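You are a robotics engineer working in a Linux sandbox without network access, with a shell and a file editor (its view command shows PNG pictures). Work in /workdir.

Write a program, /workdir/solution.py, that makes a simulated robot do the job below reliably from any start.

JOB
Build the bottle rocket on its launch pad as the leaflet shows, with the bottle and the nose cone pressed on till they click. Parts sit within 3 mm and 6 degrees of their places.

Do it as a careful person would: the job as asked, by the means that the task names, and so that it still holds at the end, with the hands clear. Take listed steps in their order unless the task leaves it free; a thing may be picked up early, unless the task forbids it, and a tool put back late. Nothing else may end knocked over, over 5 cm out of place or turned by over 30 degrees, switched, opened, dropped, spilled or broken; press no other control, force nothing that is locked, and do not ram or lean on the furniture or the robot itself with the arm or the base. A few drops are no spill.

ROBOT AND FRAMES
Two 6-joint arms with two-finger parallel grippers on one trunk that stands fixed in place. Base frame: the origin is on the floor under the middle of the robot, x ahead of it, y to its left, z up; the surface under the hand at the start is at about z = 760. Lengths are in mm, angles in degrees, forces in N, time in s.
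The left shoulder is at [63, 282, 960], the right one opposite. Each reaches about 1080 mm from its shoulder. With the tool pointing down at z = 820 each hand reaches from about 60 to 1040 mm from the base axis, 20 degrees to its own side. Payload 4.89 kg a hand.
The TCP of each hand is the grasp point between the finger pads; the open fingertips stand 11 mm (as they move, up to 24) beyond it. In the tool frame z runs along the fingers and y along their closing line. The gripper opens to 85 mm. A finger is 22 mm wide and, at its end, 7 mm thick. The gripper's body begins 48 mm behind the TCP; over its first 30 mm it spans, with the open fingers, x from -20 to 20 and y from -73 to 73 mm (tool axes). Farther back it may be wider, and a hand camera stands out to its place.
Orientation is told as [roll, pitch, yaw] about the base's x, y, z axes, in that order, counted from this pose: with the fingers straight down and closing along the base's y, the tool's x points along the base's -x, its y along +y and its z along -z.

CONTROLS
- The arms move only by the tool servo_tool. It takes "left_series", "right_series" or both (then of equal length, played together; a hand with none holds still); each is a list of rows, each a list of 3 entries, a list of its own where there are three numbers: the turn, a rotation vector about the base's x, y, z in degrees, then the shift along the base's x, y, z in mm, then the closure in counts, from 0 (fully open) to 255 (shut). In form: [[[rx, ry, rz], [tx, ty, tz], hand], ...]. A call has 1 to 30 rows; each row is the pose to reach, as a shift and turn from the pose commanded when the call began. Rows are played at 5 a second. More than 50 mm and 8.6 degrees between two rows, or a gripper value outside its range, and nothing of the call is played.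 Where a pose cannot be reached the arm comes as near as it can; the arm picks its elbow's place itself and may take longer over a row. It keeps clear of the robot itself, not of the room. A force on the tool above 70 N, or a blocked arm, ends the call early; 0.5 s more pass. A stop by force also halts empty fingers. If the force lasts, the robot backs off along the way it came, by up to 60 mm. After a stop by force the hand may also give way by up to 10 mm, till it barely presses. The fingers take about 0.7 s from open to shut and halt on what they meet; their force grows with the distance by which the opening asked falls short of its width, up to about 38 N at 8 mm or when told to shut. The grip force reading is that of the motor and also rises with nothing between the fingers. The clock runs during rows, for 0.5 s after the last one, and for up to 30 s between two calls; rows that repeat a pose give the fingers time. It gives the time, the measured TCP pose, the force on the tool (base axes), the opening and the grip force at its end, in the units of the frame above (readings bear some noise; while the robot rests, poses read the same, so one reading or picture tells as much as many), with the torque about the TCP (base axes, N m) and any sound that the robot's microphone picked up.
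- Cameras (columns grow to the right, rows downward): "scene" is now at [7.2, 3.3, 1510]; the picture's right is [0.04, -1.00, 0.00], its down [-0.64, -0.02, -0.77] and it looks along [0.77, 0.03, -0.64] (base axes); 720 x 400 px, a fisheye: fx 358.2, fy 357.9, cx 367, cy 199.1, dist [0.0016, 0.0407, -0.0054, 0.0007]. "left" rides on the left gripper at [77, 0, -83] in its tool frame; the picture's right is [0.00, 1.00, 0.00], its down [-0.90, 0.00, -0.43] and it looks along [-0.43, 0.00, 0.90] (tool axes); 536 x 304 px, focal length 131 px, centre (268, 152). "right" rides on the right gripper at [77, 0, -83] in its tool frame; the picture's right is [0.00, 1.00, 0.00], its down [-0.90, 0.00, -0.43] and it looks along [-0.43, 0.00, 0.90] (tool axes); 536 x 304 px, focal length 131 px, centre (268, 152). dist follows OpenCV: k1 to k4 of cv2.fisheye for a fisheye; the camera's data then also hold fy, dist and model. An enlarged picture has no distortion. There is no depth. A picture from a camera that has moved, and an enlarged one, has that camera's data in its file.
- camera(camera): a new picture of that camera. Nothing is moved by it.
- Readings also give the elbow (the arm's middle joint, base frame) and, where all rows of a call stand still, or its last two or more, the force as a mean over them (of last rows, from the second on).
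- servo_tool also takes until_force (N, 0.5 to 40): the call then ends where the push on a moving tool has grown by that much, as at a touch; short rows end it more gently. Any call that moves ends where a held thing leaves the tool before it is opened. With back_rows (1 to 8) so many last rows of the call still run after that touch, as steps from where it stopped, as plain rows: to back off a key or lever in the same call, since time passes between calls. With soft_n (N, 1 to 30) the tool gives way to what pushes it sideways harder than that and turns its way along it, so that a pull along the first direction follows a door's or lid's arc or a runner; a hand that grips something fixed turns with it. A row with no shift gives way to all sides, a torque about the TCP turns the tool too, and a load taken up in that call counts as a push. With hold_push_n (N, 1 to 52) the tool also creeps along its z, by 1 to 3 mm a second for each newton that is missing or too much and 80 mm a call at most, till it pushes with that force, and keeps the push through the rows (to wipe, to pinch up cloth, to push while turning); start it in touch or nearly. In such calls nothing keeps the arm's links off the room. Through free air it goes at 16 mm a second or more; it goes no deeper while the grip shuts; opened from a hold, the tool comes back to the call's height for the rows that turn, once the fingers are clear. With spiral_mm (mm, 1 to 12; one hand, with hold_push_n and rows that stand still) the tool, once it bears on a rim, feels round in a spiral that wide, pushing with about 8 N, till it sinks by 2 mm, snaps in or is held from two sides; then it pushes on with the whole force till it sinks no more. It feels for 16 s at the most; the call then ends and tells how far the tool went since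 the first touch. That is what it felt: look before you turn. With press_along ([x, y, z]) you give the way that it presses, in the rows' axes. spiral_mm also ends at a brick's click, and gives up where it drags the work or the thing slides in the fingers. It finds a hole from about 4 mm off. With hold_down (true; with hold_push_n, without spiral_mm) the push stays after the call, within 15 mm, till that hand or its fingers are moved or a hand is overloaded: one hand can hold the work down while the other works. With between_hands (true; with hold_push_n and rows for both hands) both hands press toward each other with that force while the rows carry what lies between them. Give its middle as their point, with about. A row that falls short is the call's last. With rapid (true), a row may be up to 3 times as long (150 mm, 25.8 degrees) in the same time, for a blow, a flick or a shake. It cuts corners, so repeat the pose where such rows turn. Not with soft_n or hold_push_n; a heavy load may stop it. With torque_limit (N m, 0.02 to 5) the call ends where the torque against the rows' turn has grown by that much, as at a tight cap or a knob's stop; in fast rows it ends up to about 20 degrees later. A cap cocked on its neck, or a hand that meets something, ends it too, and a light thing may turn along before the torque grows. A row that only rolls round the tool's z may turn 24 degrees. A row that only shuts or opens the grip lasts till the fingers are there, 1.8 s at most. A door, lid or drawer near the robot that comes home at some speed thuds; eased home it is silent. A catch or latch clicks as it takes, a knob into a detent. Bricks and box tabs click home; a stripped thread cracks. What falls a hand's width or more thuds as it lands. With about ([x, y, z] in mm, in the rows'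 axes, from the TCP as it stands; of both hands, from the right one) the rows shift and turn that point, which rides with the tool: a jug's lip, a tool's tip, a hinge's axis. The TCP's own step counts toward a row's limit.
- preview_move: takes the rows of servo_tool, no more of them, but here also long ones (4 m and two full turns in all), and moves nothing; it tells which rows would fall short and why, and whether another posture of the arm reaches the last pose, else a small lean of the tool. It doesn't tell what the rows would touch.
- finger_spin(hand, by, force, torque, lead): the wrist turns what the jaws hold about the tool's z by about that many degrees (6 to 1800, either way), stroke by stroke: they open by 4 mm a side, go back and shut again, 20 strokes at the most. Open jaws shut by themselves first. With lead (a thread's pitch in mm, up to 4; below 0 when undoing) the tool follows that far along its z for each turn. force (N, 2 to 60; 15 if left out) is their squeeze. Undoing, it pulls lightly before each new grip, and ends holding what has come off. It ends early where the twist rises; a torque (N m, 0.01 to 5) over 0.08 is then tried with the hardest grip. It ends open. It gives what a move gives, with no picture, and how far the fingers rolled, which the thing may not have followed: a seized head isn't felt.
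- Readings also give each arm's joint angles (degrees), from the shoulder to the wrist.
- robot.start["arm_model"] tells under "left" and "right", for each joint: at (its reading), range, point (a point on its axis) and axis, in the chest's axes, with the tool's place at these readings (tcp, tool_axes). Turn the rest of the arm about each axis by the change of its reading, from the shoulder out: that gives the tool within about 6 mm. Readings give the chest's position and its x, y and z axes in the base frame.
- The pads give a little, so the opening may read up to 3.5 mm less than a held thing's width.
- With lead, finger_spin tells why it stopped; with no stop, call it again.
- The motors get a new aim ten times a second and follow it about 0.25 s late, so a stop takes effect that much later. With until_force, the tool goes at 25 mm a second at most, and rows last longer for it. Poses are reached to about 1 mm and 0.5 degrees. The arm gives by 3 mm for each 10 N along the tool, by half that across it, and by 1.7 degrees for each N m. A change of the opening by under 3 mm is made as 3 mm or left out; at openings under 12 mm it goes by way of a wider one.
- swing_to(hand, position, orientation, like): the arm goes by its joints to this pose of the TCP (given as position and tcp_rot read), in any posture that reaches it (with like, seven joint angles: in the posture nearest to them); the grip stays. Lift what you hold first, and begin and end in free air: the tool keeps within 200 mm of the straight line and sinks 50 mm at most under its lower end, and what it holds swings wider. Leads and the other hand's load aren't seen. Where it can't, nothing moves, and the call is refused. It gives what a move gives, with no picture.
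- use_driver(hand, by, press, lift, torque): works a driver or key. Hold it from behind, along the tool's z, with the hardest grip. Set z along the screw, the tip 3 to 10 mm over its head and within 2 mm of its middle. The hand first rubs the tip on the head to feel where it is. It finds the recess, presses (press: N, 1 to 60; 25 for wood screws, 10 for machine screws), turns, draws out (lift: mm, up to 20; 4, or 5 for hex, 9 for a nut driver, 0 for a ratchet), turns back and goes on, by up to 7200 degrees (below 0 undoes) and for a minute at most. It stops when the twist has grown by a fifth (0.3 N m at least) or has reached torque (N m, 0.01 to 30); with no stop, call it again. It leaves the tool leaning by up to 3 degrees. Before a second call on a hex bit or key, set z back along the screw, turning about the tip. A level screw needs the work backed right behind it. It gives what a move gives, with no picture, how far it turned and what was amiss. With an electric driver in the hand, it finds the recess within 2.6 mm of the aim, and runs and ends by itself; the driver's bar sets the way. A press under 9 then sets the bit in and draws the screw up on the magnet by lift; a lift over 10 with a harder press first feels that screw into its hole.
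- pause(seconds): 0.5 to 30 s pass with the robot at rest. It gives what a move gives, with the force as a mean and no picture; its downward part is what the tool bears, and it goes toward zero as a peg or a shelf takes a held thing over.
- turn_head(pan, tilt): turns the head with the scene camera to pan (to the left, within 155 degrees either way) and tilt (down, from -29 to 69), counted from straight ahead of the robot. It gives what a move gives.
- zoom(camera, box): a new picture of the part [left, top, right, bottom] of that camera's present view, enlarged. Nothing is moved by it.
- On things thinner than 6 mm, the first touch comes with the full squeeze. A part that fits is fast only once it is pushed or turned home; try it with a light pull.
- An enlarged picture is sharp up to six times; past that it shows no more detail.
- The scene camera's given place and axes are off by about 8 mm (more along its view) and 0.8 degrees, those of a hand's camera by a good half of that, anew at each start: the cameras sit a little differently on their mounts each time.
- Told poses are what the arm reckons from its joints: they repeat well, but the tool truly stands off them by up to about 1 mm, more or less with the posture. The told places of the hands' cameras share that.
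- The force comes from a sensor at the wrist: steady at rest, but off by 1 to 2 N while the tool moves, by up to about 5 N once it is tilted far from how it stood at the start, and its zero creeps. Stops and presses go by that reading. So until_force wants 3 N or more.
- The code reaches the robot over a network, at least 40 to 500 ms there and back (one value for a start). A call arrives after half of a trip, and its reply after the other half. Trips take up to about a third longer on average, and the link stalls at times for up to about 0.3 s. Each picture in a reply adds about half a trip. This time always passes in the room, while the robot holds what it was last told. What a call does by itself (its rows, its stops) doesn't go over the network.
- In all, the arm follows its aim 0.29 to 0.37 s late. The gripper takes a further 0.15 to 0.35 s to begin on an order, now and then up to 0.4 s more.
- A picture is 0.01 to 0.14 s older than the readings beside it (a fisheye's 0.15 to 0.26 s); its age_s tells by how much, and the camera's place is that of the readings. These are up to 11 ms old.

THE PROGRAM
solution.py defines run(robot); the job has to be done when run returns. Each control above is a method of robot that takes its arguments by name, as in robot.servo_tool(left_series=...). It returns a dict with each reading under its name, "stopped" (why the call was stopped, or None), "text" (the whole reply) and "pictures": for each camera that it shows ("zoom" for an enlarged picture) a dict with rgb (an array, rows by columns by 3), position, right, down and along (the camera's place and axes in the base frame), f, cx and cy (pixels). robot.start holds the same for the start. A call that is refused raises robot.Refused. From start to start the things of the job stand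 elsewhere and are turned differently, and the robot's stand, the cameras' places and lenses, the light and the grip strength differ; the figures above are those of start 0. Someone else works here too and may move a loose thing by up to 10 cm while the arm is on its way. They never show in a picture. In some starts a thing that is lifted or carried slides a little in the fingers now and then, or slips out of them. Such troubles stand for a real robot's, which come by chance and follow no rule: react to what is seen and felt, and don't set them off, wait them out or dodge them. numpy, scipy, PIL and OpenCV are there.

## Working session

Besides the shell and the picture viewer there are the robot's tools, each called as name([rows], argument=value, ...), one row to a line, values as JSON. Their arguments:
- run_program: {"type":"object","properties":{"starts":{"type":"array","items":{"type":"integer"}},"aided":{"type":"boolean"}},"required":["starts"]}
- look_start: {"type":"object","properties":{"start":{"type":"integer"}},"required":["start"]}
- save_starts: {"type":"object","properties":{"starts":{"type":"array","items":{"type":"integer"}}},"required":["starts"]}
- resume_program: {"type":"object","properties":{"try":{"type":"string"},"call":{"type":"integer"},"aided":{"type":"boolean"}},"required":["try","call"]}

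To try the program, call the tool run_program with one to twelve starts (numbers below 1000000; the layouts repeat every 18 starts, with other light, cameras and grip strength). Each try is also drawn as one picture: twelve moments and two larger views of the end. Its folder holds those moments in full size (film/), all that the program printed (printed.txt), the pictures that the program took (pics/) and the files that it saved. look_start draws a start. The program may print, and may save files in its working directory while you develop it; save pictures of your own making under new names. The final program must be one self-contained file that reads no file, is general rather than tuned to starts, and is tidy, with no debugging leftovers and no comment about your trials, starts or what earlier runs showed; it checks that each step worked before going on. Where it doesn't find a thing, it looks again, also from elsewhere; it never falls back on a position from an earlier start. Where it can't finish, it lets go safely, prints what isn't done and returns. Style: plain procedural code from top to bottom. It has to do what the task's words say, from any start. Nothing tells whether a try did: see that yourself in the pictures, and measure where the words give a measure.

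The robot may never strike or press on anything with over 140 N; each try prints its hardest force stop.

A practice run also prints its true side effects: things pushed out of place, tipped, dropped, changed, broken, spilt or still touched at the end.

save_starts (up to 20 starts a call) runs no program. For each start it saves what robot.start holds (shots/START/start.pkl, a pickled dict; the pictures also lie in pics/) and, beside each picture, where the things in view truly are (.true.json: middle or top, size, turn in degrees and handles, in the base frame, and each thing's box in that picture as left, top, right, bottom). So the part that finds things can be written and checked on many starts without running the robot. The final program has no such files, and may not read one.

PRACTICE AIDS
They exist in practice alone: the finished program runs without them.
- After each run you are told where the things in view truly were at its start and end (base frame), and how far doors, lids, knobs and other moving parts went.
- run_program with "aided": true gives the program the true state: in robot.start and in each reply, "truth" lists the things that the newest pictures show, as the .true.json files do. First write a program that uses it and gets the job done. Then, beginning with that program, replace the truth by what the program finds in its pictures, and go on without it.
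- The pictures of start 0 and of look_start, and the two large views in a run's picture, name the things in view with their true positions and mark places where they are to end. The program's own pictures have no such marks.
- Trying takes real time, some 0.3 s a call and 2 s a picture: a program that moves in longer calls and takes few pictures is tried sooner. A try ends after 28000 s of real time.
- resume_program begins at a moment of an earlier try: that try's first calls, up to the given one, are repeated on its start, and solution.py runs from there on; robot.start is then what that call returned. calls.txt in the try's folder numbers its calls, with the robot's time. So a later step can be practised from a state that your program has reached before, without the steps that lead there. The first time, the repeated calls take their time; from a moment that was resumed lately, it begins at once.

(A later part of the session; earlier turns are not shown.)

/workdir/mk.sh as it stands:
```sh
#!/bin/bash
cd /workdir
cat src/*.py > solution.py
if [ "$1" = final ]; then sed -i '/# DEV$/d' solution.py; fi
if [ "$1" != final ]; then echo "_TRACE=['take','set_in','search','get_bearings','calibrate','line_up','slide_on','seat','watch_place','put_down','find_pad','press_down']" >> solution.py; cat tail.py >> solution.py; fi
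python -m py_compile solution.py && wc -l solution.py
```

```bash
cd /workdir && cat src/d_find.py
```

```text
# ---------------------------------------------------------------- finding things in a picture

SCENE = {}      # "mat": front x, right y, left y; "leaflet": foot x, right y, left y
LOOSE = {}      # name: poses of the parts that are still to be taken
BUILT = {}      # step: pose of the pad and of each part on it
LAST_SEEN = {}  # name: where such a part was last seen or felt
FIXTURES = {}   # balls over the fins' holders and over the boards near a fallen part
STANDING = (5, 5, 0.3, 0.05, 0.05, 8)


def kind_of(name):
    return "fin" if "fin" in name else name


def colour_of(name):
    return {"cone": "red", "bottle": "blue", "collar": "pale", "pad": "grey"}.get(name, name.split()[0])


def middle_of(name, pose):
    return apply(pose, {"pad": (0, 0, 35), "collar": (0, 0, 28), "fin": (18, 0, 28), "bottle": (0, 0, 92),
                        "cone": (0, 0, 34)}[kind_of(name)])


def is_upright(pose):
    return angle_between(pose[:3, 2], Z) < 6


def known_parts():
    return [(name, pose) for name in LOOSE for pose in LOOSE[name]] + list(BUILT.items())


def layers_of(name, view, pose):
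    """The outlines that the part shows in that view: convex pieces and their colour."""
    kind, eye = kind_of(name), apply(inv(pose), view["camera"][:3, 3])
    if kind == "bottle":
        rims = [z for z, way in zip(LABEL_ENDS, (-1, 1)) if (eye[2] - z) * way > 8]
        return [(LABEL, "blue")] + [([lathe((LABEL_RADIUS, z))], "not blue") for z in rims]
    if kind == "pad":
        return [(PAD, "grey"), (PEG_TOP, "white")]
    if kind == "collar" and eye[2] > 45 + 0.4 * norm(eye[:2]):
        return [(COLLAR_TOP, "white"), (COLLAR, "white"), (BORE, "not white")]
    if kind == "collar" and eye[2] < -0.8 * norm(eye[:2]):
        return [(COLLAR_FOOT, "white"), (COLLAR, "white"), (PEG_HOLE, "not white")]
    return [(SHAPES[kind], colour_of(name))]


def measure(views, name, pose, spread, reach=4.0, about=np.eye(4), above=-np.inf, narrowed=1.0):
    """Fit the part from a pose near the true one. Returns its pose and the share of its edges seen.

    The spread counts in the part's frame moved by about; along that frame's y it may be narrowed.
    """
    layers = [(view, [apply(inv(about), piece) * (1, narrowed, 1) for piece in pieces], colour)
              for view in views for pieces, colour in layers_of(name, view, pose)]
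    fitted, share = fit(layers, pose @ about, spread, reach, above)
    fitted = fitted @ inv(about)
    if name in ("pad", "bottle", "cone"):
        fitted = fitted @ turn(Z, -heading((inv(pose) @ fitted)[:3, 0]))
    return fitted, share


def measure_resting(view, name, pose, reach=4.0):
    """Fit a part that stands or lies loose. A holder may hide a fin's foot."""
    if is_upright(pose):
        return measure([view], name, pose, STANDING, reach, above=pose[2, 3] + 13 if "fin" in name else -np.inf)
    spread = (4, 4, 4, 6, 6, 6) if name == "bottle" else (4, 4, 0.7, 1, 1, 6)
    return measure([view], name, pose, spread, reach, inv(pose) @ shift(middle_of(name, pose)))


def behind_leaflet(points):
    """How far the points lie behind the plane of the leaflet, which leans back by 30 degrees."""
    return (np.asarray(points) - (SCENE["leaflet"][0], 0, TABLE)) @ (0.866, 0, -0.5)


def in_work_area(view, points):
    """Whether a part seen at these points could be a real one and not a drawing on the leaflet."""
    x, y = points[..., 0], points[..., 1]
    front, right, left = SCENE["mat"]
    eye, depth = view["camera"][:3, 3], behind_leaflet(points)
    crossing = y + (eye[1] - y) * depth / np.maximum(depth - behind_leaflet(eye), 1)
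    drawn = (depth > 0) & (crossing > SCENE["leaflet"][1] - 10) & (crossing < SCENE["leaflet"][2] + 10)
    return (x > front - 300) & (x < front + 330) & (y > right - 60) & (y < left + 20) & ~drawn


def plan_view(view, height):
    """A 1 mm grid over the work area at that height, its pixels, and where the view covers it."""
    front, right, left = SCENE["mat"]
    xs, ys = np.arange(front - 300, front + 400), np.arange(right - 150, left + 150)
    grid = np.stack(np.broadcast_arrays(xs[:, None], ys, height), -1)
    pixels = project(view, grid)
    return grid, pixels, ((pixels > 0) & (pixels < np.array(view["rgb"].shape[1::-1]) - 1)).all(-1)


def ring_mean(image, inner, outer):
    r = np.hypot(*np.mgrid[-outer:outer + 1, -outer:outer + 1])
    kernel = ((r >= inner) & (r <= outer)).astype(np.float32)
    return cv2.filter2D(image, -1, kernel / kernel.sum())


def peaks(score, grid, least, count=3):
    score, found = score.copy(), []
    while len(found) < count and score.max() > least:
        i, j = np.unravel_index(score.argmax(), score.shape)
        found.append((float(score[i, j]), grid[i, j]))
        score[max(i - 40, 0):i + 40, max(j - 40, 0):j + 40] = 0
    return found


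def find_mat(views):
    points = []
    for view in views:
        pink = cv2.erode((hue(view, "pink") > 0.15).astype(np.uint8), np.ones((3, 3)))
        points.append(on_level(view, np.argwhere(pink)[:, ::-1], TABLE))
    points = np.vstack(points)
    points = points[norm(points[:, :2]) < 1400]
    if len(points) < 300:
        return None
    front = np.percentile(points[:, 0], 1)
    return (front, *np.percentile(points[points[:, 0] < front + 200, 1], (0.5, 99.5)))


def find_leaflet(views):
    """The foot of the leaflet: the longest straight edge of paper on the mat."""
    paper = mat = False
    front, right, left = SCENE["mat"]
    for view in views:
        grid, pixels, covered = plan_view(view, TABLE)
        covered &= (grid[..., 0] > front + 100) & (grid[..., 1] > right) & (grid[..., 1] < left)
        paper |= covered & (sample(hue(view, "grey"), pixels) > -0.26) & (sample(tone(view, "white"), pixels) > 0.45)
        mat |= covered & (sample(hue(view, "pink"), pixels) > 0.15)
    edge = paper[6:] & ~paper[:-6]
    length = np.convolve(edge.sum(1), np.ones(5) / 5, "same")
    if length.max() < 120:
        return None
    row = length.argmax() + 3
    ys, middle = grid[0, mat[row + 8], 1], np.median(grid[0, edge[row - 3], 1])
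    return grid[row, 0, 0], max(ys[ys < middle], default=right), min(ys[ys > middle], default=left)


def spot_pad(view):
    grid, pixels, covered = plan_view(view, TABLE + DECK - 2)
    white = sample(tone(view, "white"), pixels)
    grey = ((sample(hue(view, "grey"), pixels) > -0.22) & (white > 0.25) & (white < 0.82) & covered).astype(np.float32)
    score = (ring_mean(grey, 0, 58) - ring_mean(grey, 66, 78)) * in_work_area(view, grid)
    return [(s, shift(p[0], p[1], TABLE)) for s, p in peaks(score, grid, 0.35)]


def spot_collar(view):
    found = []
    for level in (BOARD, TABLE):
        grid, pixels, covered = plan_view(view, level + 45)
        white = sample(tone(view, "white"), pixels) * covered
        around = np.maximum(ring_mean(white, 0, 11), ring_mean(white, 23, 34))
        score = (ring_mean(white, 16, 19) - around) * in_work_area(view, grid)
        score *= ring_mean(covered.astype(np.float32), 0, 30) > 0.98
        for s, p in peaks(score, grid, 0.12):
            poses = [shift(p[0], p[1], level) @ turn(Z, a) for a in range(-45, 45, 5)]
            lit = [tone(view, "white")[silhouette(view, COLLAR_TOP, q) > 0].mean() for q in poses]
            found.append((s, poses[np.argmax(lit)]))
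    return found


def resting_poses(kind):
    """How a part may stand or lie, with its middle over the origin."""
    if kind == "cone":
        return [shift(0, 0, BOARD), shift(0, 0, TABLE)]
    if kind == "fin":
        return [turn(Z, a) @ shift(-20, 0, BOARD) for a in range(0, 360, 10)]
    lying = shift(0, 0, BOARD + 24) @ turn(Y, 92) @ shift(0, 0, -np.mean(LABEL_ENDS))
    return [shift(0, 0, BOARD)] + [turn(Z, a) @ lying for a in range(0, 180, 10)]


def coloured_area(view, name, pose):
    """The pixels that show the part's colour if it is at that pose."""
    masks = [silhouette(view, pieces, pose) for pieces, _ in layers_of(name, view, pose)]
    return masks[0] & (sum(masks[1:]) == 0)


def colour_mask(view, name):
    colour = colour_of(name)
    if colour == "pale":
        mask = (tone(view, "colourless") > 0.18) & (tone(view, "white") > 0.4)
    else:
        mask = hue(view, colour) > {"red": 0.42, "yellow": 0.55, "blue": 0.4}[colour]
    return (mask & (hue(view, "red") < 0.42) if colour == "yellow" else mask).astype(np.uint8)


def patches_in(view, name, mask):
    """The outlines of those patches of the mask whose size suits the part."""
    least, most = {"collar": (1200, 7000), "fin": (120, 6000), "cone": (1500, 15000), "bottle": (500, 15000)}[kind_of(name)]
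    found = []
    for contour in cv2.findContours(mask, cv2.RETR_EXTERNAL, cv2.CHAIN_APPROX_NONE)[0]:
        area = cv2.contourArea(contour)
        depth = apply(inv(view["camera"]), on_level(view, contour[:, 0].mean(0), TABLE + 30))[2]
        if area > 15 and least < area * (depth / view["f"]) ** 2 < most:
            found.append(contour[:, 0])
    return found


def centroid(mask):
    moments = cv2.moments(mask, True)
    return np.array([moments["m10"], moments["m01"]]) / max(moments["m00"], 1)


def spot_coloured(view, name):
    """Match each patch of the part's colour with the part's silhouettes."""
    kind, mask, found = kind_of(name), colour_mask(view, name), []
    for contour in patches_in(view, name, mask):
        patch = cv2.drawContours(np.zeros_like(mask), [contour], 0, 1, -1)
        middle = centroid(patch)
        matches = []
        for rest in resting_poses(kind):
            centre = middle_of(name, rest)
            seen_at = on_level(view, middle, centre[2])
            if in_work_area(view, seen_at):
                pose = shift(seen_at - centre) @ rest
                pose = shift(seen_at - on_level(view, centroid(coloured_area(view, name, pose)), centre[2])) @ pose
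                model = coloured_area(view, name, pose)
                matches.append((np.count_nonzero(model & patch) / np.count_nonzero(model | patch), pose))
        found += [m for m in sorted(matches, key=lambda m: -m[0])[:3] if m[0] > 0.45]
    return found


def spot(view, name):
    """Rough poses at which the part may be, the likeliest first."""
    found = spot_pad(view) if name == "pad" else spot_collar(view) if name == "collar" else spot_coloured(view, name)
    return [pose for _, pose in sorted(found, key=lambda f: -f[0])]


def stars_point_up(view, pose):
    """From -1 to 1: whether the stars on the label point along z, as they do toward the bottle's base."""
    eye = apply(inv(pose), view["camera"][:3, 3])
    arcs, zs = np.meshgrid(np.arange(-30, 30, 0.4), np.arange(LABEL_ENDS[0] + 1, LABEL_ENDS[1] - 1, 0.4))
    a = np.arctan2(eye[1], eye[0]) + arcs / LABEL_RADIUS
    skin = np.stack([LABEL_RADIUS * np.cos(a), LABEL_RADIUS * np.sin(a), zs], -1)
    blue = sample(hue(view, "blue"), project(view, apply(pose, skin)))
    count, labels, stats, _ = cv2.connectedComponentsWithStats((blue < 0.5 * np.median(blue)).astype(np.uint8))
    rim = set(np.r_[labels[0], labels[-1], labels[:, 0], labels[:, -1]])
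    votes = []
    for k in set(range(1, count)) - rim:
        if 150 < stats[k, cv2.CC_STAT_AREA] < 900:
            star = (zs + 1j * arcs)[labels == k]
            star -= star.mean()
            votes.append((star ** 5).sum().real / (abs(star) ** 5).sum())
    return float(np.mean(votes)) if len(votes) >= 2 else 0.0


def recognise(view, name):
    """Exact poses of the parts of that name in a close view, the best fitting first."""
    found = []
    for pose in spot(view, name)[:9]:
        pose, share = measure_resting(view, name, pose, 6)
        pose, share = measure_resting(view, name, pose, 2)
        if name == "bottle" and not is_upright(pose):
            up = stars_point_up(view, pose)
            pose = pose if up > 0 else pose @ shift(0, 0, sum(LABEL_ENDS)) @ turn(X, 180)
            share *= abs(up) > 0.15
        found.append((share, pose))
    best = []
    for share, pose in sorted(found, key=lambda f: -f[0]):
        if share > 0.5 and all(norm(middle_of(name, pose) - middle_of(name, q)) > 25 for q in best):
            best.append(pose)
    return best


def stray_patches(view, name):
    """Patches of the part's colour that neither a known part nor the leaflet accounts for."""
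    mask = colour_mask(view, name)
    for other, pose in known_parts():
        if colour_of(other) == colour_of(name):
            mask &= 1 - area_of(view, SHAPES[kind_of(other)], pose, 2.5)
        elif (other, name) == ("pad", "collar"):
            deck, peg = (area_of(view, [piece], pose, 2.5) for piece in PAD)
            mask &= 1 - (peg | deck & (tone(view, "white") < 0.75))
    return [patch for patch in patches_in(view, name, mask)
            if in_work_area(view, on_level(view, patch.mean(0), TABLE + 10))]


def match_hulls(views, patches, name):
    """Rough poses, turned any way, at which the part's hull is most like its patch in each view."""
    sights = [(view["camera"][:3, 3], on_level(view, patch.mean(0), TABLE)) for view, patch in zip(views, patches)]
    across = [np.eye(3) - np.outer(b - a, b - a) / norm(b - a) ** 2 for a, b in sights]
    centre = np.linalg.solve(sum(across), sum(m @ a for m, (a, _) in zip(across, sights)))
    middle = middle_of(name, np.eye(4))
    corners = np.vstack(SHAPES[kind_of(name)])[::5 if name == "cone" else 1] - middle
    turns = Rotation.random(5000, 0).as_matrix()
    points = centre + corners @ turns.transpose(0, 2, 1)
    ways = lathe((1, 0))[::2, :2]
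    gaps = np.hstack([(patch @ ways.T).max(0) - (project(view, points) @ ways.T).max(1)
                      for view, patch in zip(views, patches)])
    rows = np.vstack([ways @ (project(view, centre + np.eye(3)) - project(view, centre)).T for view in views])
    offsets = gaps @ np.linalg.pinv(rows).T
    poses = []
    for k in np.argsort(abs(gaps - offsets @ rows.T).mean(1))[:24]:
        poses.append(shift(centre + offsets[k] - turns[k] @ middle))
        poses[-1][:3, :3] = turns[k]
    return poses


def lowest_point(name, pose):
    return apply(pose, np.vstack(SHAPES[kind_of(name)]))[:, 2].min()


def resting_near(name, pose):
    """Poses near this one at which the part rests on the table, a board or the pad's deck."""
    about = shift(middle_of(name, pose))
    for face in FOOTINGS[kind_of(name)]:
        normal = pose[:3, :3] @ face
        if angle_between(normal, -Z) < 12:
            pose = about @ swing(normal, -Z) @ inv(about) @ pose
    lowest = lowest_point(name, pose)
    return [raised(pose, level - lowest) for level in (TABLE, BOARD, TABLE + DECK) if abs(level - lowest) < 10]


def measure_freely(views, name, pose):
    """Fit a part that may lie any way. Returns the fit's merit, in which upright counts as likelier, and the pose."""
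    for reach in (6, 2):
        pose, share = measure(views, name, pose, (5, 5, 5, 15, 15, 15), reach, shift(middle_of(name, np.eye(4))))
    if share < 0.5 or lowest_point(name, pose) < TABLE - 10:
        return -np.inf, pose
    return share + 0.1 * pose[2, 2] * (name == "collar"), pose


def recognise_fallen(views, guesses, name):
    """The exact pose of a part that may lie any way, from two close views; or None."""
    best = best_of(measure_freely(views, name, pose) for pose in guesses)
    if best is None:
        return None
    if name == "collar":
        best = best_of([best, measure_freely(views, name, best[1] @ END_FOR_END)])
    options = []
    for bonus, pose in [(0, best[1])] + [(0.1, pose) for pose in resting_near(name, best[1])]:
        fits = [measure_resting(view, name, pose) for view in views]
        options.append((bonus + np.mean([share for _, share in fits]), max(fits, key=lambda f: f[1])[0]))
    print("    rest", [round(float(o[0]), 2) for o in options])  # DEV
    return best_of(options)[1]


def boards_around(views, name, pose):
    """Balls over what covers the mat round a fallen part: that is at least as high as a board."""
    front, right, left = SCENE["mat"]
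    points = box(range(-70, 71, 5), range(-70, 71, 5), [BOARD]) + middle_of(name, pose) * (1, 1, 0)
    covered = (points[:, 0] > front + 6) & (points[:, 1] > right + 6) & (points[:, 1] < left - 6)
    for view in views:
        bare = (hue(view, "pink") > 0.12) | area_of(view, SHAPES[kind_of(name)], pose, 3)
        covered &= sample(bare.astype(np.uint8), project(view, points)[None])[0] == 0
    return np.c_[points[covered] - 5 * Z, np.full(covered.sum(), 5.0)]
```

```bash
cd /workdir && cat src/e_arms.py src/g_plan.py
```

```text
# ---------------------------------------------------------------- moving the arms

SIDE = {"left": 1, "right": -1}
OTHER = {"left": "right", "right": "left"}
READINGS = {}
CLOSURE = {"left": 0, "right": 0}
HELD = {}       # hand: name of the part and its pose in the tool frame
AIM = {}        # hand: the commanded pose while the tool is kept from it
SOUNDS = []


def call(robot, control, **arguments):
    reply = getattr(robot, control)(**arguments)
    READINGS.update(reply)
    SOUNDS.extend(reply["heard"].split(", ") if reply.get("heard") else [])
    return reply


def tool_pose(hand):
    pose = shift(READINGS[hand + "_position"])
    pose[:3, :3] = Rotation.from_euler("xyz", READINGS[hand + "_tcp_rot"], degrees=True).as_matrix()
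    return pose @ pointing()


def opening_of(hand):
    return READINGS[hand + "_grip_width"]


def arm_at(hand, pose):
    """For a tool pose: the reach that is left over, the last joint's angle, and balls round the wrist."""
    side, axis = SIDE[hand], pose[:3, 2]
    base = np.array([60, 420 * side, 960.0])
    wrist = pose[:3, 3] - 242 * axis - base
    pan = np.arctan2(wrist[1], wrist[0]) + side * np.arcsin(134 / max(norm(wrist[:2]), 134))
    across = np.array([-np.sin(pan), np.cos(pan), 0])
    link = np.cross(axis, across)
    knuckle = wrist - 100 * link / max(norm(link), 0.01)
    forearm = knuckle - across * (knuckle @ across)
    roll = -side * np.degrees(np.arctan2(link @ pose[:3, 1], -link @ pose[:3, 0]))
    spare = min(817.2 - norm(forearm), norm(forearm) - 280, 5 * (175 - abs(roll)), 200 * (norm(link) - 0.4))
    return spare, roll, np.c_[base + [wrist, knuckle, forearm], (60, 65, 65)]


def obstacles(hand, without=None):
    """Balls over the other hand, the fixtures, and all parts but the one at that pose."""
    other = OTHER[hand]
    arm = np.vstack([balls_at(tool_pose(other), hand_balls(other)), arm_at(other, tool_pose(other))[2]])
    parts = [balls_at(pose, BALLS[kind_of(name)]) for name, pose in known_parts() if pose is not without]
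    return np.vstack([arm + (0, 0, 0, 15), *FIXTURES.values(), *parts])


def hand_balls(hand):
    """Balls over the gripper and its load, with room for that to slide down."""
    balls = [gripper_balls(opening_of(hand))]
    if hand in HELD:
        name, held = HELD[hand]
        balls += [balls_at(held @ shift(0, 0, -slid), BALLS[kind_of(name)]) for slid in (0, 15, 30)]
    return np.vstack(balls)


def distance_to(*outside):
    """The distance from a block, given how far points lie outside each of its faces."""
    outside = np.stack(outside, -1)
    return norm(np.maximum(outside, 0)) + np.minimum(outside.max(-1), 0)


def room(hand, pose, balls, others):
    """The reach that is left over at a tool pose, and the least gap between the arm and the room.

    The table beside the mat is taken up by other things, some of them clear. It is kept off,
    but for a little way in need.
    """
    spare, _, wrist = arm_at(hand, pose)
    balls = np.vstack([balls_at(pose, balls), wrist])
    x, y, z, radii = balls.T
    gaps = [z - np.where(radii > 15, BOARD, TABLE), (cdist(balls[:, :3], others[:, :3]) - others[:, 3]).min(1)]
    if SCENE.get("mat"):
        front, right, left = SCENE["mat"]
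        beside = distance_to(front - 15 - x, np.minimum(y - right, left - y) + 22, z - TABLE - 110)
        gaps.append(np.maximum(beside, radii + (beside - radii) / 6))
    if SCENE.get("leaflet"):
        _, right, left = SCENE["leaflet"]
        gaps.append(distance_to(-behind_leaflet(balls[:, :3]), right - y, y - left, z - TABLE - 270))
    return spare, (np.min(gaps, 0) - radii).min()


def between(hand, a, b, step=30.0):
    """Poses along the straight way from a to b, turning so that the last joint stays in its range."""
    tilt = rotvec(swing(a[:3, 2], b[:3, 2]))
    shortest = heading((inv(turn(tilt) @ a) @ b)[:3, 0])
    for twist in (shortest, shortest - np.copysign(360, shortest)):
        count = int(np.ceil(max(norm(b[:3, 3] - a[:3, 3]) / step, np.hypot(norm(tilt), twist) / 7, 1)))
        poses = []
        for part in np.arange(1, count + 1) / count:
            poses.append(turn(tilt, part) @ a @ turn(Z, twist * part))
            poses[-1][:3, 3] = a[:3, 3] + (b[:3, 3] - a[:3, 3]) * part
        if abs(np.diff([arm_at(hand, pose)[1] for pose in [a] + poses])).max() < 180:
            break
    return poses


def play(robot, hand, poses, **options):
    """Take the tool through the poses and let it settle. Returns why it stopped early, or None."""
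    poses, stopped = list(poses) + poses[-1:], None
    while poses and not stopped:
        here = AIM.pop(hand, tool_pose(hand))
        count = next((k for k, pose in enumerate(poses[:30]) if k and norm(rotvec(pose @ inv(here))) > 165), 30)
        rows = [[rotvec(pose @ inv(here)).tolist(), (pose[:3, 3] - here[:3, 3]).tolist(), CLOSURE[hand]]
                for pose in poses[:count]]
        stopped = call(robot, "servo_tool", **{hand + "_series": rows}, **options)["stopped"]
        if not stopped and "until_force" in options and norm((poses[:count][-1] - tool_pose(hand))[:3, 3]) > 2:
            AIM[hand] = poses[:count][-1]
        poses = poses[count:]
    if stopped and "left the tool" in stopped:
        call(robot, "pause", seconds=1.5)
    return stopped


def move(robot, hand, goal, step=30.0, **options):
    return play(robot, hand, between(hand, tool_pose(hand), goal, step), **options)


def closure_for(opening):
    return int(np.clip((85.3 - opening) / 0.3345, 0, 255))


def set_opening(robot, hand, opening):
    closure = closure_for(opening)
    if closure != CLOSURE[hand]:
        CLOSURE[hand] = closure
        play(robot, hand, [tool_pose(hand)] * 4)


def within_reach(hand, pose):
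    """The pose, drawn in toward the shoulder till the arm reaches it."""
    inward = np.array([60 - pose[0, 3], 420 * SIDE[hand] - pose[1, 3], 0])
    poses = [shift(inward / norm(inward) * distance) @ pose for distance in range(0, 200, 5)]
    return next((p for p in poses if arm_at(hand, p)[0] > 4), pose)


def travel(robot, hand, goal):
    """Go to the goal by the lowest way that keeps clear. Returns why it stopped early, or None."""
    start, balls, others = tool_pose(hand), hand_balls(hand), obstacles(hand)
    ends = [room(hand, pose, balls, others)[1] for pose in (start, goal)]
    routes = [[]]
    for height, back in itertools.product((0, 30, 70, 120, 180), (0, 70, 160)):
        top = max(start[2, 3], goal[2, 3]) + height
        over_start, first, last, over_goal = (
            within_reach(hand, shift(-distance, 0, top - pose[2, 3]) @ pose)
            for pose, distance in ((start, 0), (start, back), (goal, back), (goal, 0)))
        routes += [[first], [last], [first, last]]
        if back:
            routes.append([over_start, first, last, over_goal])
    routes.sort(key=lambda route: norm(np.diff([p[:3, 3] for p in [start, *route, goal]], axis=0)).sum())
    best, best_slack = None, -np.inf
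    for route in routes:
        legs = list(zip([start] + route, route + [goal]))
        slack = 0.0
        for pose in (pose for a, b in legs for pose in between(hand, a, b, 12)):
            spare, gap = room(hand, pose, balls, others)
            wanted = min(20, *(end - 2 + 0.2 * norm(pose[:3, 3] - p[:3, 3]) for end, p in zip(ends, (start, goal))))
            slack = min(slack, spare, gap - wanted)
            if slack <= best_slack:
                break
        if slack > best_slack:
            best, best_slack = legs, slack
        if slack == 0:
            break
    if best_slack < -18:
        return "no clear way"
    return play(robot, hand, [pose for a, b in best for pose in between(hand, a, b)])


def park(robot, hand):
    home = shift(520, 330 * SIDE[hand], 1000) @ pointing()
    if norm(home[:3, 3] - tool_pose(hand)[:3, 3]) > 5:
        travel(robot, hand, home)


# ---------------------------------------------------------------- choosing grips

# Each step: the hand, what the part goes on, and its place on that.
STEPS = {
    "collar": ("left", "pad", shift(0, 0, DECK)),
    "red fin on the left": ("left", "collar", turn(Z, 90) @ shift(24, 0, 3)),
    "red fin on the right": ("left", "collar", turn(Z, -90) @ shift(24, 0, 3)),
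    "yellow fin in front": ("left", "collar", turn(Z, 180) @ shift(24, 0, 3)),
    "yellow fin at the back": ("left", "collar", shift(24, 0, 3)),
    "bottle": ("right", "collar", shift(0, 0, 29.5)),
    "cone": ("right", "bottle", shift(0, 0, 124.5)),
}
TURNS = {"collar": range(0, 360, 90), "fin": [0], "bottle": range(0, 360, 10), "cone": range(0, 360, 15)}
WIDTH = {"collar": 58.7, "fin": 4.7, "bottle": 52.8, "cone": 57.1}
DEPTH = {"collar": 56.1, "fin": 40.5, "bottle": 26.5, "cone": 22.5}         # how far a part slides on
JUST_CLEAR = {"collar": 36.0, "fin": 48.0, "bottle": 50.0, "cone": 70.0}    # the open hand's way back off it
# Where a lying fin can be held by its edges: the closing line's angle to its foot, its middle x and z, the width.
ACROSS_FIN = ((0, 23.75, 12, 52.3), (39, 18.3, 16.8, 53.3), (90, 15, 31.5, 60.0))
FAILED_GRIPS = []


def part_of(step):
    return " ".join(step.split()[:2])


def place_of(step):
    _, base, place = STEPS[step]
    return (shift(BUILT["pad"][:3, 3]) if base == "pad" else BUILT[base]) @ place


def building_grips(kind):
    """Grips with which a part can be set in: a cost, the tool's pose in the part's frame, the width."""
    if kind == "collar":
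        grips = [(lean / 6, shift(0, 0, 36) @ pointing(0, lean)) for lean in (0, 12, 24, 34)]
    elif kind == "fin":
        grips = [(abs(lean) / 6, shift(x, 0, 48) @ pointing(0, lean))
                 for x, lean in ((21, 0), (21, 6), (21, 12), (21, 24), (21, 34), (24, -6), (26, -12))]
    elif kind == "cone":
        grips = [(abs(lean - 25) / 6, shift(0, 0, z) @ pointing(0, lean))
                 for z, lean in ((31, 12), (28, 25), (26, 37), (24, 48), (23, 60))]
    else:
        grips = [(abs(lean - 62) / 5 + abs(z - 102) / 8, shift(0, 0, z) @ pointing(0, lean) @ shift(0, 0, -9))
                 for lean in (50, 60, 70, 78, 88) for z in (74, 88, 102, 116, 128) if lean > 50 or z > 104]
    return [(cost, grip, WIDTH[kind]) for cost, grip in grips]


def tip_at(point, tool, opening, way):
    """The tool, turned as it is, with the part of its fingers that is farthest that way at the point."""
    corners = apply(tool, np.vstack(finger_pieces(opening)[::2]))
    ahead = corners @ way
    return shift(point - corners[ahead > ahead.max() - 0.3].mean(0)) @ tool


def handling_grips(kind):
    """Grips with which a part that lies badly can be lifted and put down better."""
    if kind == "fin":
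        grips = [(0, shift(24, 0, 32) @ pointing(yaw, lean) @ shift(0, 0, -16), WIDTH[kind])
                 for yaw in (0, 180) for lean in range(-165, 181, 15)]
        for side, flip in itertools.product((1, -1), (0, 180)):
            for lean in (35, 45, 55, 65):
                tool = pointing(90 * side, lean) @ turn(Z, flip)
                point = (23.75, 2 * side, 7 + 12.4 * np.sin(np.radians(lean)))
                grips.append((abs(lean - 55) / 10, tip_at(point, tool, 52.3, side * Y), 52.3))
            for (angle, x, z, width), lean in itertools.product(ACROSS_FIN, (90, 70, 110, 50, 130)):
                tool = turn(Y, -angle) @ pointing(90 * side, lean) @ turn(Z, flip)
                grips.append((angle / 10 + abs(lean - 90) / 5, tip_at((x, 2 * side, z), tool, width, side * Y), width))
        return grips
    height, yaw, width = {"collar": (24, 45, 52.6), "bottle": (92, 0, 52.8), "cone": (22, 0, 57.1)}[kind]
    grips = building_grips(kind)
    for lean, flip in itertools.product((35, 50, 65, 90, 120), (0, 180)):
        grips.append((0, shift(0, 0, height) @ pointing(yaw, lean) @ turn(Z, flip) @ shift(0, 0, -9), width))
        if kind == "collar":
            grips.append((5, tip_at((-20.5, 0, 22), pointing(0, lean) @ turn(Z, flip), 15.8, X), 15.8))
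    return grips


def merit(hand, poses, balls, others):
    """How well the arm fits at all these tool poses; minus infinity if it does not."""
    spare, gap = np.min([room(hand, pose, balls, others) for pose in poses], axis=0)
    if spare < 3 or gap < -5:
        return -np.inf
    return min(spare, 35) / 2 + min(gap, 4) * 4 + min(gap, 12) - abs(arm_at(hand, poses[0])[1]) / 35


def best_pick(hand, name, pose, grip, width):
    """The merit of the best turn of the grip about a loose part, and the grip so turned."""
    kind, others, options = kind_of(name), obstacles(hand, pose), []
    balls = np.vstack([gripper_balls(width + 18), gripper_balls(width)])
    for angle in TURNS[kind]:
        tool = pose @ turn(Z, angle) @ grip
        failures = sum(norm((tool - bad)[:3, 3]) < 15 and norm(rotvec(inv(bad) @ tool)) < 25 for bad in FAILED_GRIPS)
        if tool[2, 2] < -0.15 and failures < 3:
            way = [tool, tool @ shift(0, 0, -30), tool @ shift(0, 0, -JUST_CLEAR[kind] - 25), raised(tool, 60)]
            ease = merit(hand, way, balls, others) - 20 * abs(tool[2, 1]) - 25 * failures
            options.append((ease, turn(Z, angle) @ grip))
    return best_of(options)


def best_turn(hand, step, held):
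    """The merit of the best turn of the held part about its place, and that turn."""
    kind = kind_of(step)
    balls, others = gripper_balls(WIDTH[kind] + 6), obstacles(hand)
    tools = [(place_of(step) @ turn(Z, angle) @ inv(held), angle) for angle in TURNS[kind]]
    return best_of((merit(hand, [tool, raised(tool, DEPTH[kind] + 30)], balls, others), angle) for tool, angle in tools)


def best_rest(hand, name, pose, held, width):
    """The merit of the best way to put a held part on the bare table before the mat, and its pose there.

    Upright is best. Else it stays turned as at that pose, or is laid over if that is on its head,
    with its top toward the robot.
    """
    kind, balls, others, options = kind_of(name), gripper_balls(width + 18), obstacles(hand), []
    spots = [np.array([SCENE["mat"][0] - back, y * SIDE[hand], TABLE]) for back in (80, 150) for y in (110, 230)]
    spot = max(spots, key=lambda p: min((norm(others[:, :3] - p) - others[:, 3]).min(), 110))
    lying = [pose @ inv(held) @ turn(Y, angle) @ held for angle in (90, -90)] if pose[2, 2] < -0.9 else [pose]
    attitudes = [(40, 180, turn(Z, -heading(p[:3, 2])) @ p) for p in lying] + [(0, 0, np.eye(4))] * (kind != "bottle")
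    for (cost, best_yaw, attitude), yaw in itertools.product(attitudes, range(-180, 180, 30)):
        rest = turn(Z, best_yaw + yaw) @ attitude
        rest = shift(spot - (*middle_of(name, rest)[:2], lowest_point(name, rest))) @ rest
        tool = rest @ inv(held)
        if tool[2, 2] < -0.3:
            ease = merit(hand, [tool, raised(tool, 60), tool @ shift(0, 0, -70)], balls, others)
            options.append((ease - cost - abs(yaw) / 6, rest))
    return best_of(options)


def plan_step(hand, step):
    """The loose part to take for this step, the grip on it and its width; or None."""
    name, options = part_of(step), []
    for cost, grip, width in building_grips(kind_of(step)):
        at_place = best_turn(hand, step, inv(grip))
        for pose in LOOSE.get(name, []) if at_place else []:
            pick = best_pick(hand, name, pose, grip, width)
            if pick:
                options.append((pick[0] + at_place[0] - cost, (pose, pick[1], width)))
    return (best_of(options) or (0, None))[1]


def plan_putting_right(hand, name, pose):
    """A grip, and its width, with which a part that lies badly can be put down better; or None."""
    options = []
    for cost, grip, width in handling_grips(kind_of(name)):
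        pick = best_pick(hand, name, pose, grip, width)
        rest = pick and best_rest(hand, name, pose, inv(pick[1]), width)
        if rest:
            options.append((pick[0] + rest[0] - cost, (pick[1], width)))
    return (best_of(options) or (0, None))[1]
```

```bash
cd /workdir && cat src/h_handle.py src/i_build.py; cat tail.py; cat x2.py
```

```text
# ---------------------------------------------------------------- taking and putting down

SQUEEZE = {"collar": 10.0, "fin": 10.0, "bottle": 7.3, "cone": 7.1}    # the opening asked, under the width
BOTTLE_LIGHTLY = 3.3        # loose enough for it to come off a peg without the board


def forget(name, pose):
    LAST_SEEN[name] = middle_of(name, pose)
    LOOSE[name] = [other for other in LOOSE[name] if other is not pose]


def still_holds(hand):
    """Whether the part is between the fingers; if it is gone, it counts as missing."""
    if hand in HELD:
        LAST_SEEN[HELD[hand][0]] = tool_pose(hand)[:3, 3]
        if closure_for(opening_of(hand) - 2) >= CLOSURE[hand]:
            del HELD[hand]
    return hand in HELD


def let_go(robot, hand, width):
    """Open the fingers clear of that width and draw them straight back."""
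    HELD.pop(hand, None)
    set_opening(robot, hand, width + 18)
    move(robot, hand, within_reach(hand, tool_pose(hand) @ shift(0, 0, -70)), 10)


def see_again(robot, hand, name, pose):
    """The part's pose from a close picture, or None if it is no longer there."""
    pose, share = measure_resting(look(robot, hand, middle_of(name, pose), 120), name, pose)
    return pose if share > 0.55 else None


def take(robot, hand, name, pose, grip, width):
    """Take up the loose part at that pose. If that fails, the part counts as missing."""
    kind = kind_of(name)
    clear = grip @ shift(0, 0, -JUST_CLEAR[kind])
    set_opening(robot, hand, width + 18)
    stopped = travel(robot, hand, pose @ clear @ shift(0, 0, -35))
    FAILED_GRIPS.append(pose @ grip)
    forget(name, pose)
    if stopped or move(robot, hand, pose @ clear, 10, until_force=6):
        return False
    pose = see_again(robot, hand, name, pose)
    if pose is not None:
        move(robot, hand, pose @ clear @ shift(0, 0, 2))
        if move(robot, hand, pose @ grip, 5, until_force=5) and kind != "fin":
            grip = grip @ shift(0, 0, max((inv(pose @ grip) @ tool_pose(hand))[2, 3], -9))
        pose = see_again(robot, hand, name, pose)
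    if pose is None or norm((pose @ grip - tool_pose(hand))[:3, 3]) > 6:
        move(robot, hand, within_reach(hand, tool_pose(hand) @ shift(0, 0, -60)), 10)
        return False
    move(robot, hand, pose @ grip, 2, until_force=5)
    set_opening(robot, hand, width - (BOTTLE_LIGHTLY if kind == "bottle" else SQUEEZE[kind]))
    if not -4 < opening_of(hand) - width < 5.5:
        let_go(robot, hand, width)
        return False
    FAILED_GRIPS.pop()
    HELD[hand] = (name, inv(grip))
    move(robot, hand, raised(tool_pose(hand), 25), 2 if kind == "bottle" else 5)
    set_opening(robot, hand, width - SQUEEZE[kind])
    move(robot, hand, raised(tool_pose(hand), 35), 12)
    return still_holds(hand)


def measure_held(robot, hand, side_views=()):
    """Note how the part sits in the fingers now; it may have slid in them."""
    name, held = HELD[hand]
    view = look(robot, hand, middle_of(name, tool_pose(hand) @ held), 115)
    narrowed = min(1, (view["opening"] + 0.8) / WIDTH["bottle"]) if name == "bottle" else 1
    options = []
    for slid in range(-6, 37, 6):
        pose = raised(view["tool"] @ held, -slid)
        for reach in (5, 2):
            pose, share = measure([view, *side_views], name, pose, (3, 0.5, 4, 0.7, 5, 0.7), reach,
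                                  inv(pose) @ view["tool"], narrowed=narrowed)
        options.append((share - norm((pose - view["tool"] @ held)[:3, 3]) / 300, pose))
    share, pose = best_of(options)
    report(view, side_views, name, view["tool"] @ held, pose, share)  # DEV
    if share > 0.35:
        HELD[hand] = (name, inv(view["tool"]) @ pose)
    return share > 0.35


def put_down(robot, hand):
    """Put the held part on the bare table, upright if it can be."""
    name, held = HELD[hand]
    choice = best_rest(hand, name, tool_pose(hand) @ held, held, opening_of(hand))
    if choice is None:
        return
    rest = choice[1]
    if travel(robot, hand, raised(rest @ inv(held), 50)) or not still_holds(hand):
        return
    measure_held(robot, hand)
    tool = rest @ inv(HELD[hand][1])
    move(robot, hand, raised(tool, 8), 5, until_force=4)
    move(robot, hand, raised(tool, -6), 0.8, until_force=3)
    if still_holds(hand):
        let_go(robot, hand, opening_of(hand))


def fetch(robot, step):
    """Try to take up the step's part with a grip that lets it be set in, or to put right one that lies badly.

    Returns False if there is nothing to try.
    """
    hand, name = STEPS[step][0], part_of(step)
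    search(robot, hand, name)
    park(robot, OTHER[hand])
    fallen = [pose for pose in LOOSE.get(name, []) if "fin" in name and not is_upright(pose)]
    choice = None if fallen else plan_step(hand, step)
    if choice:
        take(robot, hand, name, *choice)
        return True
    for pose, helper in itertools.product(fallen or LOOSE.get(name, []), (hand, OTHER[hand])):
        park(robot, OTHER[helper])
        choice = plan_putting_right(helper, name, pose)
        if choice:
            if take(robot, helper, name, pose, *choice):
                put_down(robot, helper)
            return not still_holds(helper)
    return False


# ---------------------------------------------------------------- setting a part in its place

PUSH = {"collar": 8.0, "fin": 12.0, "bottle": 6.0, "cone": 8.0}
CLICKS = ("bottle", "cone")


def covered_by(view, hand, load=True):
    """The pixels that the hand's fingers and its load take up."""
    area = area_of(view, finger_pieces(opening_of(hand)), tool_pose(hand), 1.5)
    if load and hand in HELD:
        name, held = HELD[hand]
        area |= area_of(view, SHAPES[kind_of(name)], tool_pose(hand) @ held, 1)
    return area


def measure_base(robot, step, seer):
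    """Note where the part stands that this step's part goes on; the rest of the rocket goes with it."""
    hand, base, _ = STEPS[step]
    old = BUILT[base]
    view = look(robot, seer, middle_of(base, old), {"pad": 150, "collar": 80, "bottle": 120}[base])
    view["covered"] = covered_by(view, hand)
    pose, share = measure([view], base, old, (3, 3, 0.7, 0.3, 0.3, 6), 5)
    pose, share = measure([view], base, pose, (2, 2, 0.3, 0.2, 0.2, 3), 2)
    if share > 0.4:
        moved = shift(*pose[:2, 3]) @ turn(Z, heading(pose[:3, 0]) - heading(old[:3, 0])) @ shift(*-old[:2, 3])
        BUILT.update({name: moved @ place for name, place in BUILT.items()})
        BUILT[base] = pose
    return share > 0.4


def watch_place(robot, step):
    """Bring the idle hand's camera beside the step's place. Returns whether the rocket is still there."""
    hand, base, _ = STEPS[step]
    top = BUILT[base][:3, 3] + (0, 0, np.vstack(SHAPES[base])[:, 2].max())
    set_opening(robot, OTHER[hand], 85)
    go_to_see(robot, OTHER[hand], top + (0, 0, 20), 260, 45 * SIDE[hand], 58)
    return measure_base(robot, step, OTHER[hand]) or measure_base(robot, step, hand)


def side_view(robot, step):
    """A picture of the step's place by the idle hand, brought into line with the working hand's."""
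    hand, base, _ = STEPS[step]
    part = tool_pose(hand) @ HELD[hand][1] if hand in HELD else place_of(step)
    ends = middle_of(base, BUILT[base]), middle_of(step, part)
    view = look(robot, OTHER[hand], np.mean(ends, 0), norm(ends[1] - ends[0]) + 80)
    view["covered"] = covered_by(view, hand)
    seen, share = measure([view], base, BUILT[base], (2, 2, 2, 0.1, 0.1, 0.1), 4)
    if share > 0.35:
        view["camera"] = shift((BUILT[base] - seen)[:3, 3]) @ view["camera"]
    view["covered"] = covered_by(view, hand, load=False)
    return view


def line_up(robot, step, angle):
    """Bring the held part just over its place. Returns whether it is there."""
    hand = STEPS[step][0]
    for _ in range(4):
        measure_base(robot, step, hand)
        if not (still_holds(hand) and measure_held(robot, hand, [side_view(robot, step)])):
            return False
        goal = raised(place_of(step) @ turn(Z, angle), DEPTH[kind_of(step)] + 6)
        error = norm((tool_pose(hand) @ HELD[hand][1] - goal)[:3, 3] * (1, 1, 0.2))
        if error < 0.8:
            break
        move(robot, hand, goal @ inv(HELD[hand][1]), 5, until_force=5)
    return error < 2.5


def height_over(step):
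    """How far the held part still is above its place."""
    hand = STEPS[step][0]
    return (tool_pose(hand) @ HELD[hand][1] - place_of(step))[2, 3]


def slide_on(robot, step, angle):
    """Lower the lined-up part till it sits, feeling for the way in if it catches. Returns whether it went on."""
    hand, kind = STEPS[step][0], kind_of(step)
    move(robot, hand, raised(place_of(step) @ turn(Z, angle) @ inv(HELD[hand][1]), 3), 1.2, until_force=5)
    if still_holds(hand) and height_over(step) > 7:
        measure_held(robot, hand, [side_view(robot, step)])
    if still_holds(hand) and height_over(step) > 7:
        AIM.pop(hand, None)
        call(robot, "servo_tool", **{hand + "_series": [[[0, 0, 0], [0, 0, 0], CLOSURE[hand]]] * 3},
             hold_push_n=8, spiral_mm=4, press_along=[0, 0, -1])
    if not still_holds(hand) or height_over(step) > DEPTH[kind] - 10:
        return False
    move(robot, hand, raised(tool_pose(hand), -height_over(step) - 16), 1, until_force=PUSH[kind])
    return True


def square_up(robot, step):
    """Turn the collar back, by the held fin in its slot, if it has been turned on its peg."""
    hand = STEPS[step][0]
    if measure_base(robot, step, hand) and abs(heading(BUILT["collar"][:3, 0])) > 2.5:
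        axis = shift(BUILT["collar"][:3, 3])
        move(robot, hand, axis @ turn(Z, -heading(BUILT["collar"][:3, 0])) @ inv(axis) @ tool_pose(hand), 2)
        measure_base(robot, step, hand)


def set_in(robot, step):
    """Carry the held part to its place. Returns whether it has left the hand there."""
    hand, kind = STEPS[step][0], kind_of(step)
    choice = best_turn(hand, step, HELD[hand][1])
    if choice is None:
        return False
    tool = place_of(step) @ turn(Z, choice[1]) @ inv(HELD[hand][1])
    if travel(robot, hand, within_reach(hand, raised(tool, DEPTH[kind] + 40))) or not still_holds(hand):
        return False
    if not watch_place(robot, step):
        park(robot, hand)
        find_pad(robot, OTHER[hand])
        park(robot, OTHER[hand])
        return False
    if line_up(robot, step, choice[1]) and slide_on(robot, step, choice[1]) or not still_holds(hand):
        if kind == "fin" and still_holds(hand):
            square_up(robot, step)
        let_go(robot, hand, WIDTH[kind])
        return True
    move(robot, hand, within_reach(hand, raised(tool_pose(hand), 35)), 5)
    return False


def press_down(robot, step, pose, forces):
    """Press on the top of the part at that pose with the shut fingers, harder each time till it clicks."""
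    hand = STEPS[step][0]
    corners = apply(pose, np.vstack(SHAPES[kind_of(step)]))
    top = corners[corners[:, 2] > corners[:, 2].max() - 2].mean(0)
    balls, others, options = gripper_balls(0), obstacles(hand), []
    for yaw, lean in itertools.product(range(-40, 61, 20), (0, 10, 20, 30)):
        tool = tip_at(top, pointing(-SIDE[hand] * yaw, lean), 0, -Z)
        ease = merit(hand, [raised(tool, 14), raised(tool, 40)], balls, others)
        options.append((ease - lean / 5 - abs(yaw - 20) / 40, tool))
    choice = best_of(options)
    set_opening(robot, hand, 0)
    if choice is None or travel(robot, hand, raised(choice[1], 30)):
        return
    tool = choice[1]
    if move(robot, hand, raised(tool, (place_of(step) - pose)[2, 3] - 10), 2, until_force=4):
        for force in forces:
            if "snap" not in SOUNDS:
                move(robot, hand, raised(tool_pose(hand), -force), force / 28, until_force=force)
    move(robot, hand, raised(tool, 30), 10)


def pose_at_place(robot, step):
    """The pose of the step's part if both hands' cameras show it upright at or over its place; else None."""
    hand, name, place = STEPS[step][0], part_of(step), place_of(step)
    views, options = [look(robot, hand, middle_of(name, place), 130), side_view(robot, step)], []
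    for height in range(0, int(DEPTH[kind_of(step)]), 8):
        pose, share = measure(views, name, raised(place, height), (2, 2, 4, 2, 2, 2), 5,
                              shift(middle_of(name, np.eye(4))))
        options.append((share - height / 300, pose))
    share, pose = best_of(options)
    print("SITS", step, (pose - place)[:3, 3], rotvec(inv(place) @ pose), round(share, 2))  # DEV
    if share > 0.35 and norm((pose - place)[:2, 3]) < 4 and norm(rotvec(inv(place) @ pose)) < 6:
        return pose
    return None


def seat(robot, step):
    """See that the part that was let go is at its place, and press it home. Returns whether it is home."""
    for forces in ((21, 28, 35), (35, 45), ()):
        pose = pose_at_place(robot, step)
        if pose is None:
            break
        BUILT[step] = pose
        if "snap" in SOUNDS if step in CLICKS else (pose - place_of(step))[2, 3] < 2.5:
            BUILT[step] = place_of(step)
            return True
        if forces:
            press_down(robot, step, pose, forces if step in CLICKS else (PUSH[kind_of(step)],))
    BUILT.pop(step, None)
    return False


def carry_out(robot, step):
    """Do one step of the leaflet and check it. Returns whether it is done."""
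    hand, misses = STEPS[step][0], 0
    for _ in range(12):
        if not still_holds(hand):
            misses = 0
            if not fetch(robot, step):
                return False
            continue
        SOUNDS.clear()
        if set_in(robot, step):
            if seat(robot, step):
                return True
        elif still_holds(hand):
            misses += 1
            if misses >= 3:
                put_down(robot, hand)
    return False


def run(robot):
    READINGS.update(robot.start)
    undone = list(STEPS)
    try:
        if get_bearings(robot):
            while undone and carry_out(robot, undone[0]):
                undone.pop(0)
        else:
            print("The mat, the leaflet or the launch pad was not found.")
    except robot.Refused as refusal:
        print("A call was refused:", refusal)
    for hand in SIDE:
        if still_holds(hand):
            put_down(robot, hand)
        park(robot, hand)
    print("Not done: " + ", ".join(undone) if undone else "The rocket is built.")


# ================= dev only
import pickle as _pk, time as _tm, traceback as _tb
np.set_printoptions(precision=1, suppress=True, linewidth=220)
_EV = []; _LOG = []; _N = [0]; _TR = {}; _VIEWS = []
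def wrap(a, p): return (a + p / 2) % p - p / 2
def _p(p): return np.r_[p[:3, 3], heading(p[:3, 0]), angle_between(p[:3, 2], Z)]
_call = call
def call(robot, control, **a):
    r = _call(robot, control, **a); _N[0] += 1
    if r.get('truth'): _TR['t'] = r['truth']
    if control in ('servo_tool', 'pause'):
        h = 'left' if 'left_series' in a else 'right' if 'right_series' in a else _TR.get('h', 'left'); _TR['h'] = h
        o = {k: v for k, v in a.items() if 'series' not in k}
        extra = {k: v for k, v in r.items() if not k.startswith(('left', 'right', 'chest', 'head', 'stopped')) and k not in ('pictures', 'text', 'truth', 'left_mean force', 'stopped', 'time_s') and v}
        print(f"  #{_N[0]} t{r.get('time_s')} {h[0]} n{len(a.get(h+'_series', []))} {o or ''} p{r[h+'_position']} r{r[h+'_tcp_rot']} F{r[h+'_force']} w{r[h+'_grip_width']}/{r[h+'_gripper_force']:.0f}", r['stopped'] or '', extra or '')
        _LOG.append(r['text'])
        if 'left the tool' in (r['stopped'] or ''): _EV.append(f"DROP#{_N[0]}")
        elif r['stopped'] and 'as much as was asked' not in r['stopped']: _EV.append(f"STOP#{_N[0]}")
        if 'spiral_mm' in a: _EV.append(f"spiral#{_N[0]}")
        if r.get('heard'): _EV.append(f"{r['heard']}#{_N[0]}")
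    return r
_look = look
def look(robot, hand, point, span):
    v = _look(robot, hand, point, span); v['n'] = _N[0]; v['hand'] = hand; v['truth'] = _TR.get('t'); v['fits'] = []; _VIEWS.append(v); return v
_TN = {'pad': 'launch pad', 'collar': 'fin collar', 'fin': 'rocket fin', 'cone': 'nose cone', 'bottle': 'rocket bottle'}
_CEN = {'pad': (0, 0, 42.5), 'collar': (0, 0, 22.5), 'fin': (24.1, 0, 31), 'cone': (0, 0, 36), 'bottle': (0, 0, 73.5)}
def _err(v, name, pose):
    k = kind_of(name); c = apply(pose, _CEN[k]); T = [t for t in v.get('truth') or [] if t['name'] == _TN[k]]
    if not T: return ''
    t = min(T, key=lambda t: norm(c - t['centre']))
    return f"err{np.r_[c - t['centre'], wrap(heading(pose[:3, 0]) - t['yaw'], 90) if k in ('fin', 'collar') else 0]} tilt{t.get('tilt')}"
_measure = measure; _Q = [0]
def measure(views, name, pose, *a, **k):
    p, s = _measure(views, name, pose, *a, **k)
    if not _Q[0]:
        print(f"    see#{views[0].get('n')} {name} {_p(p)} moved{(p - pose)[:3, 3]} share {s:.2f} {_err(views[0], name, p)}")
        for view in views: view['fits'].append((name, pose, p, s))
    return p, s
def report(view, sides, name, pose, p, s):
    print(f"    held#{view.get('n')} {name} {_p(p)} moved{(p - pose)[:3, 3]} share {s:.2f} {_err(view, name, p)}")
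    if norm((p - pose)[:3, 3]) > 3: _EV.append(f"{name[:3]}{norm((p - pose)[:3, 3]):.0f}#{view.get('n')}")
    for v in [view, *sides]: v['fits'].append((name, pose, p, s))
_measure_held = measure_held
def measure_held(*a):
    _Q[0] += 1; r = _measure_held(*a); _Q[0] -= 1; return r
_pose_at_place = pose_at_place
def pose_at_place(*a):
    _Q[0] += 1; r = _pose_at_place(*a); _Q[0] -= 1
    if r is not None:
        for v in _VIEWS[-2:]: v['fits'].append((part_of(a[1]), r, r, 1))
    return r
_recognise_fallen = recognise_fallen
def recognise_fallen(views, patches, name):
    _Q[0] += 1; p = _recognise_fallen(views, patches, name)
    if p is not None:
        s = measure(views, name, p, [.01] * 6, 1)[1]
        print(f"    fallen#{views[0].get('n')} {name} {_p(p)} ny{p[2,1]:.2f} share {s:.2f} {_err(views[1], name, p)}")
        for v in views: v['fits'].append((name, p, p, s))
    else: print('    fallen: none')
    _Q[0] -= 1; return p
_recognise = recognise
def recognise(view, name):
    _Q[0] += 1; r = _recognise(view, name); _Q[0] -= 1
    print(f"    rec#{view.get('n')} {name}", *[f"{_p(p)} {_err(view, name, p)}" for p in r])
    view['fits'] += [(name, p, p, 1) for p in r]
    return r
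def _trace(n, show=lambda r: r):
    f = globals()[n]
    def g(*a, **k):
        r = f(*a, **k); print(n.upper(), *[x for x in a if isinstance(x, (str, int, float))], '->', show(r))
        if r is False: _EV.append(f'{n}!#{_N[0]}')
        return r
    globals()[n] = g
for _n in _TRACE:
    if _n in globals(): _trace(_n)
_trace('plan_step', lambda r: r and (r[1][:3, 3], round(angle_between(r[1][:3, 2], -Z))))
_trace('plan_putting_right', lambda r: r and (r[0][:3, 3], r[0][:3, 2], r[1]))
_travel = travel
def travel(*a, **k):
    r = _travel(*a, **k)
    if r: print('TRAVEL', r)
    return r
_run = run
def run(robot):
    if 'left' not in (robot.start.get('pictures') or {}) or 'right' not in robot.start['pictures']:
        robot.start['pictures'] = {h: robot.camera(camera=h)['pictures'][h] for h in SIDE}
    try: _run(robot)
    except Exception: print(_tb.format_exc())
    keep = ('rgb', 'f', 'centre', 'tool', 'camera', 'opening', 'n', 'hand', 'truth', 'fits', 'covered', 'args')
    _pk.dump(dict(views=[{k: v[k] for k in keep if k in v} for v in _VIEWS], texts=_LOG, scene=SCENE, built=BUILT, loose=LOOSE, mounts=MOUNTS), open('log.pkl', 'wb'))
    print('.' + ' ' * 3000 + 'END', list(BUILT)[-1:], _N[0], *_EV)


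# full build with drops injected while carrying; DROPS = {step name prefix: count}
_S = {}
_play = play
def play(robot, hand, poses, **options):
    step = _S.pop('armed', None)
    if step is None or hand not in HELD: return _play(robot, hand, poses, **options)
    poses = list(poses); k = int(_S['rng'].integers(0, max(1, int(len(poses) * UPTO))))
    if k > 22: _play(robot, hand, poses[:k - 3]); poses = poses[k - 3:]; k = 3
    poses = (poses + poses[-1:] * 4)[:k + 4]; here = tool_pose(hand); c = closure_for(opening_of(hand) + 8)
    rows = [[rotvec(p @ inv(here)).tolist(), (p[:3, 3] - here[:3, 3]).tolist(), CLOSURE[hand] if i < k else c] for i, p in enumerate(poses)]
    call(robot, 'servo_tool', **{hand + '_series': rows}); CLOSURE[hand] = c
    call(robot, 'pause', seconds=1.5)
    LAST_SEEN[HELD[hand][0]] = tool_pose(hand)[:3, 3]; del HELD[hand]
    _EV.append(f"<{step[:3]} z{tool_pose(hand)[2, 3]:.0f}#{_N[0]}>")
    return 'left the tool'
_set_in = set_in
def set_in(robot, step):
    if 'rng' not in _S: _S['rng'] = np.random.default_rng(int(robot.start['pictures']['left']['rgb'].sum()) + SEED)
    key = next((k for k in DROPS if step.startswith(k)), None)
    if key and _S.get(step, 0) < DROPS[key]:
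        _S[step] = _S.get(step, 0) + 1; _S['armed'] = step
    r = _set_in(robot, step); _S.pop('armed', None)
    return r
_carry_out = carry_out
def carry_out(robot, step):
    if any(step.startswith(k) for k in SKIP): return True
    return _carry_out(robot, step)
```

```bash
cd /workdir && ./mk.sh final && grep -n "DEV\|report(" solution.py; ls runs | tail -3
```

```text
1511 solution.py
027_start4
027_start7
027_start8
```

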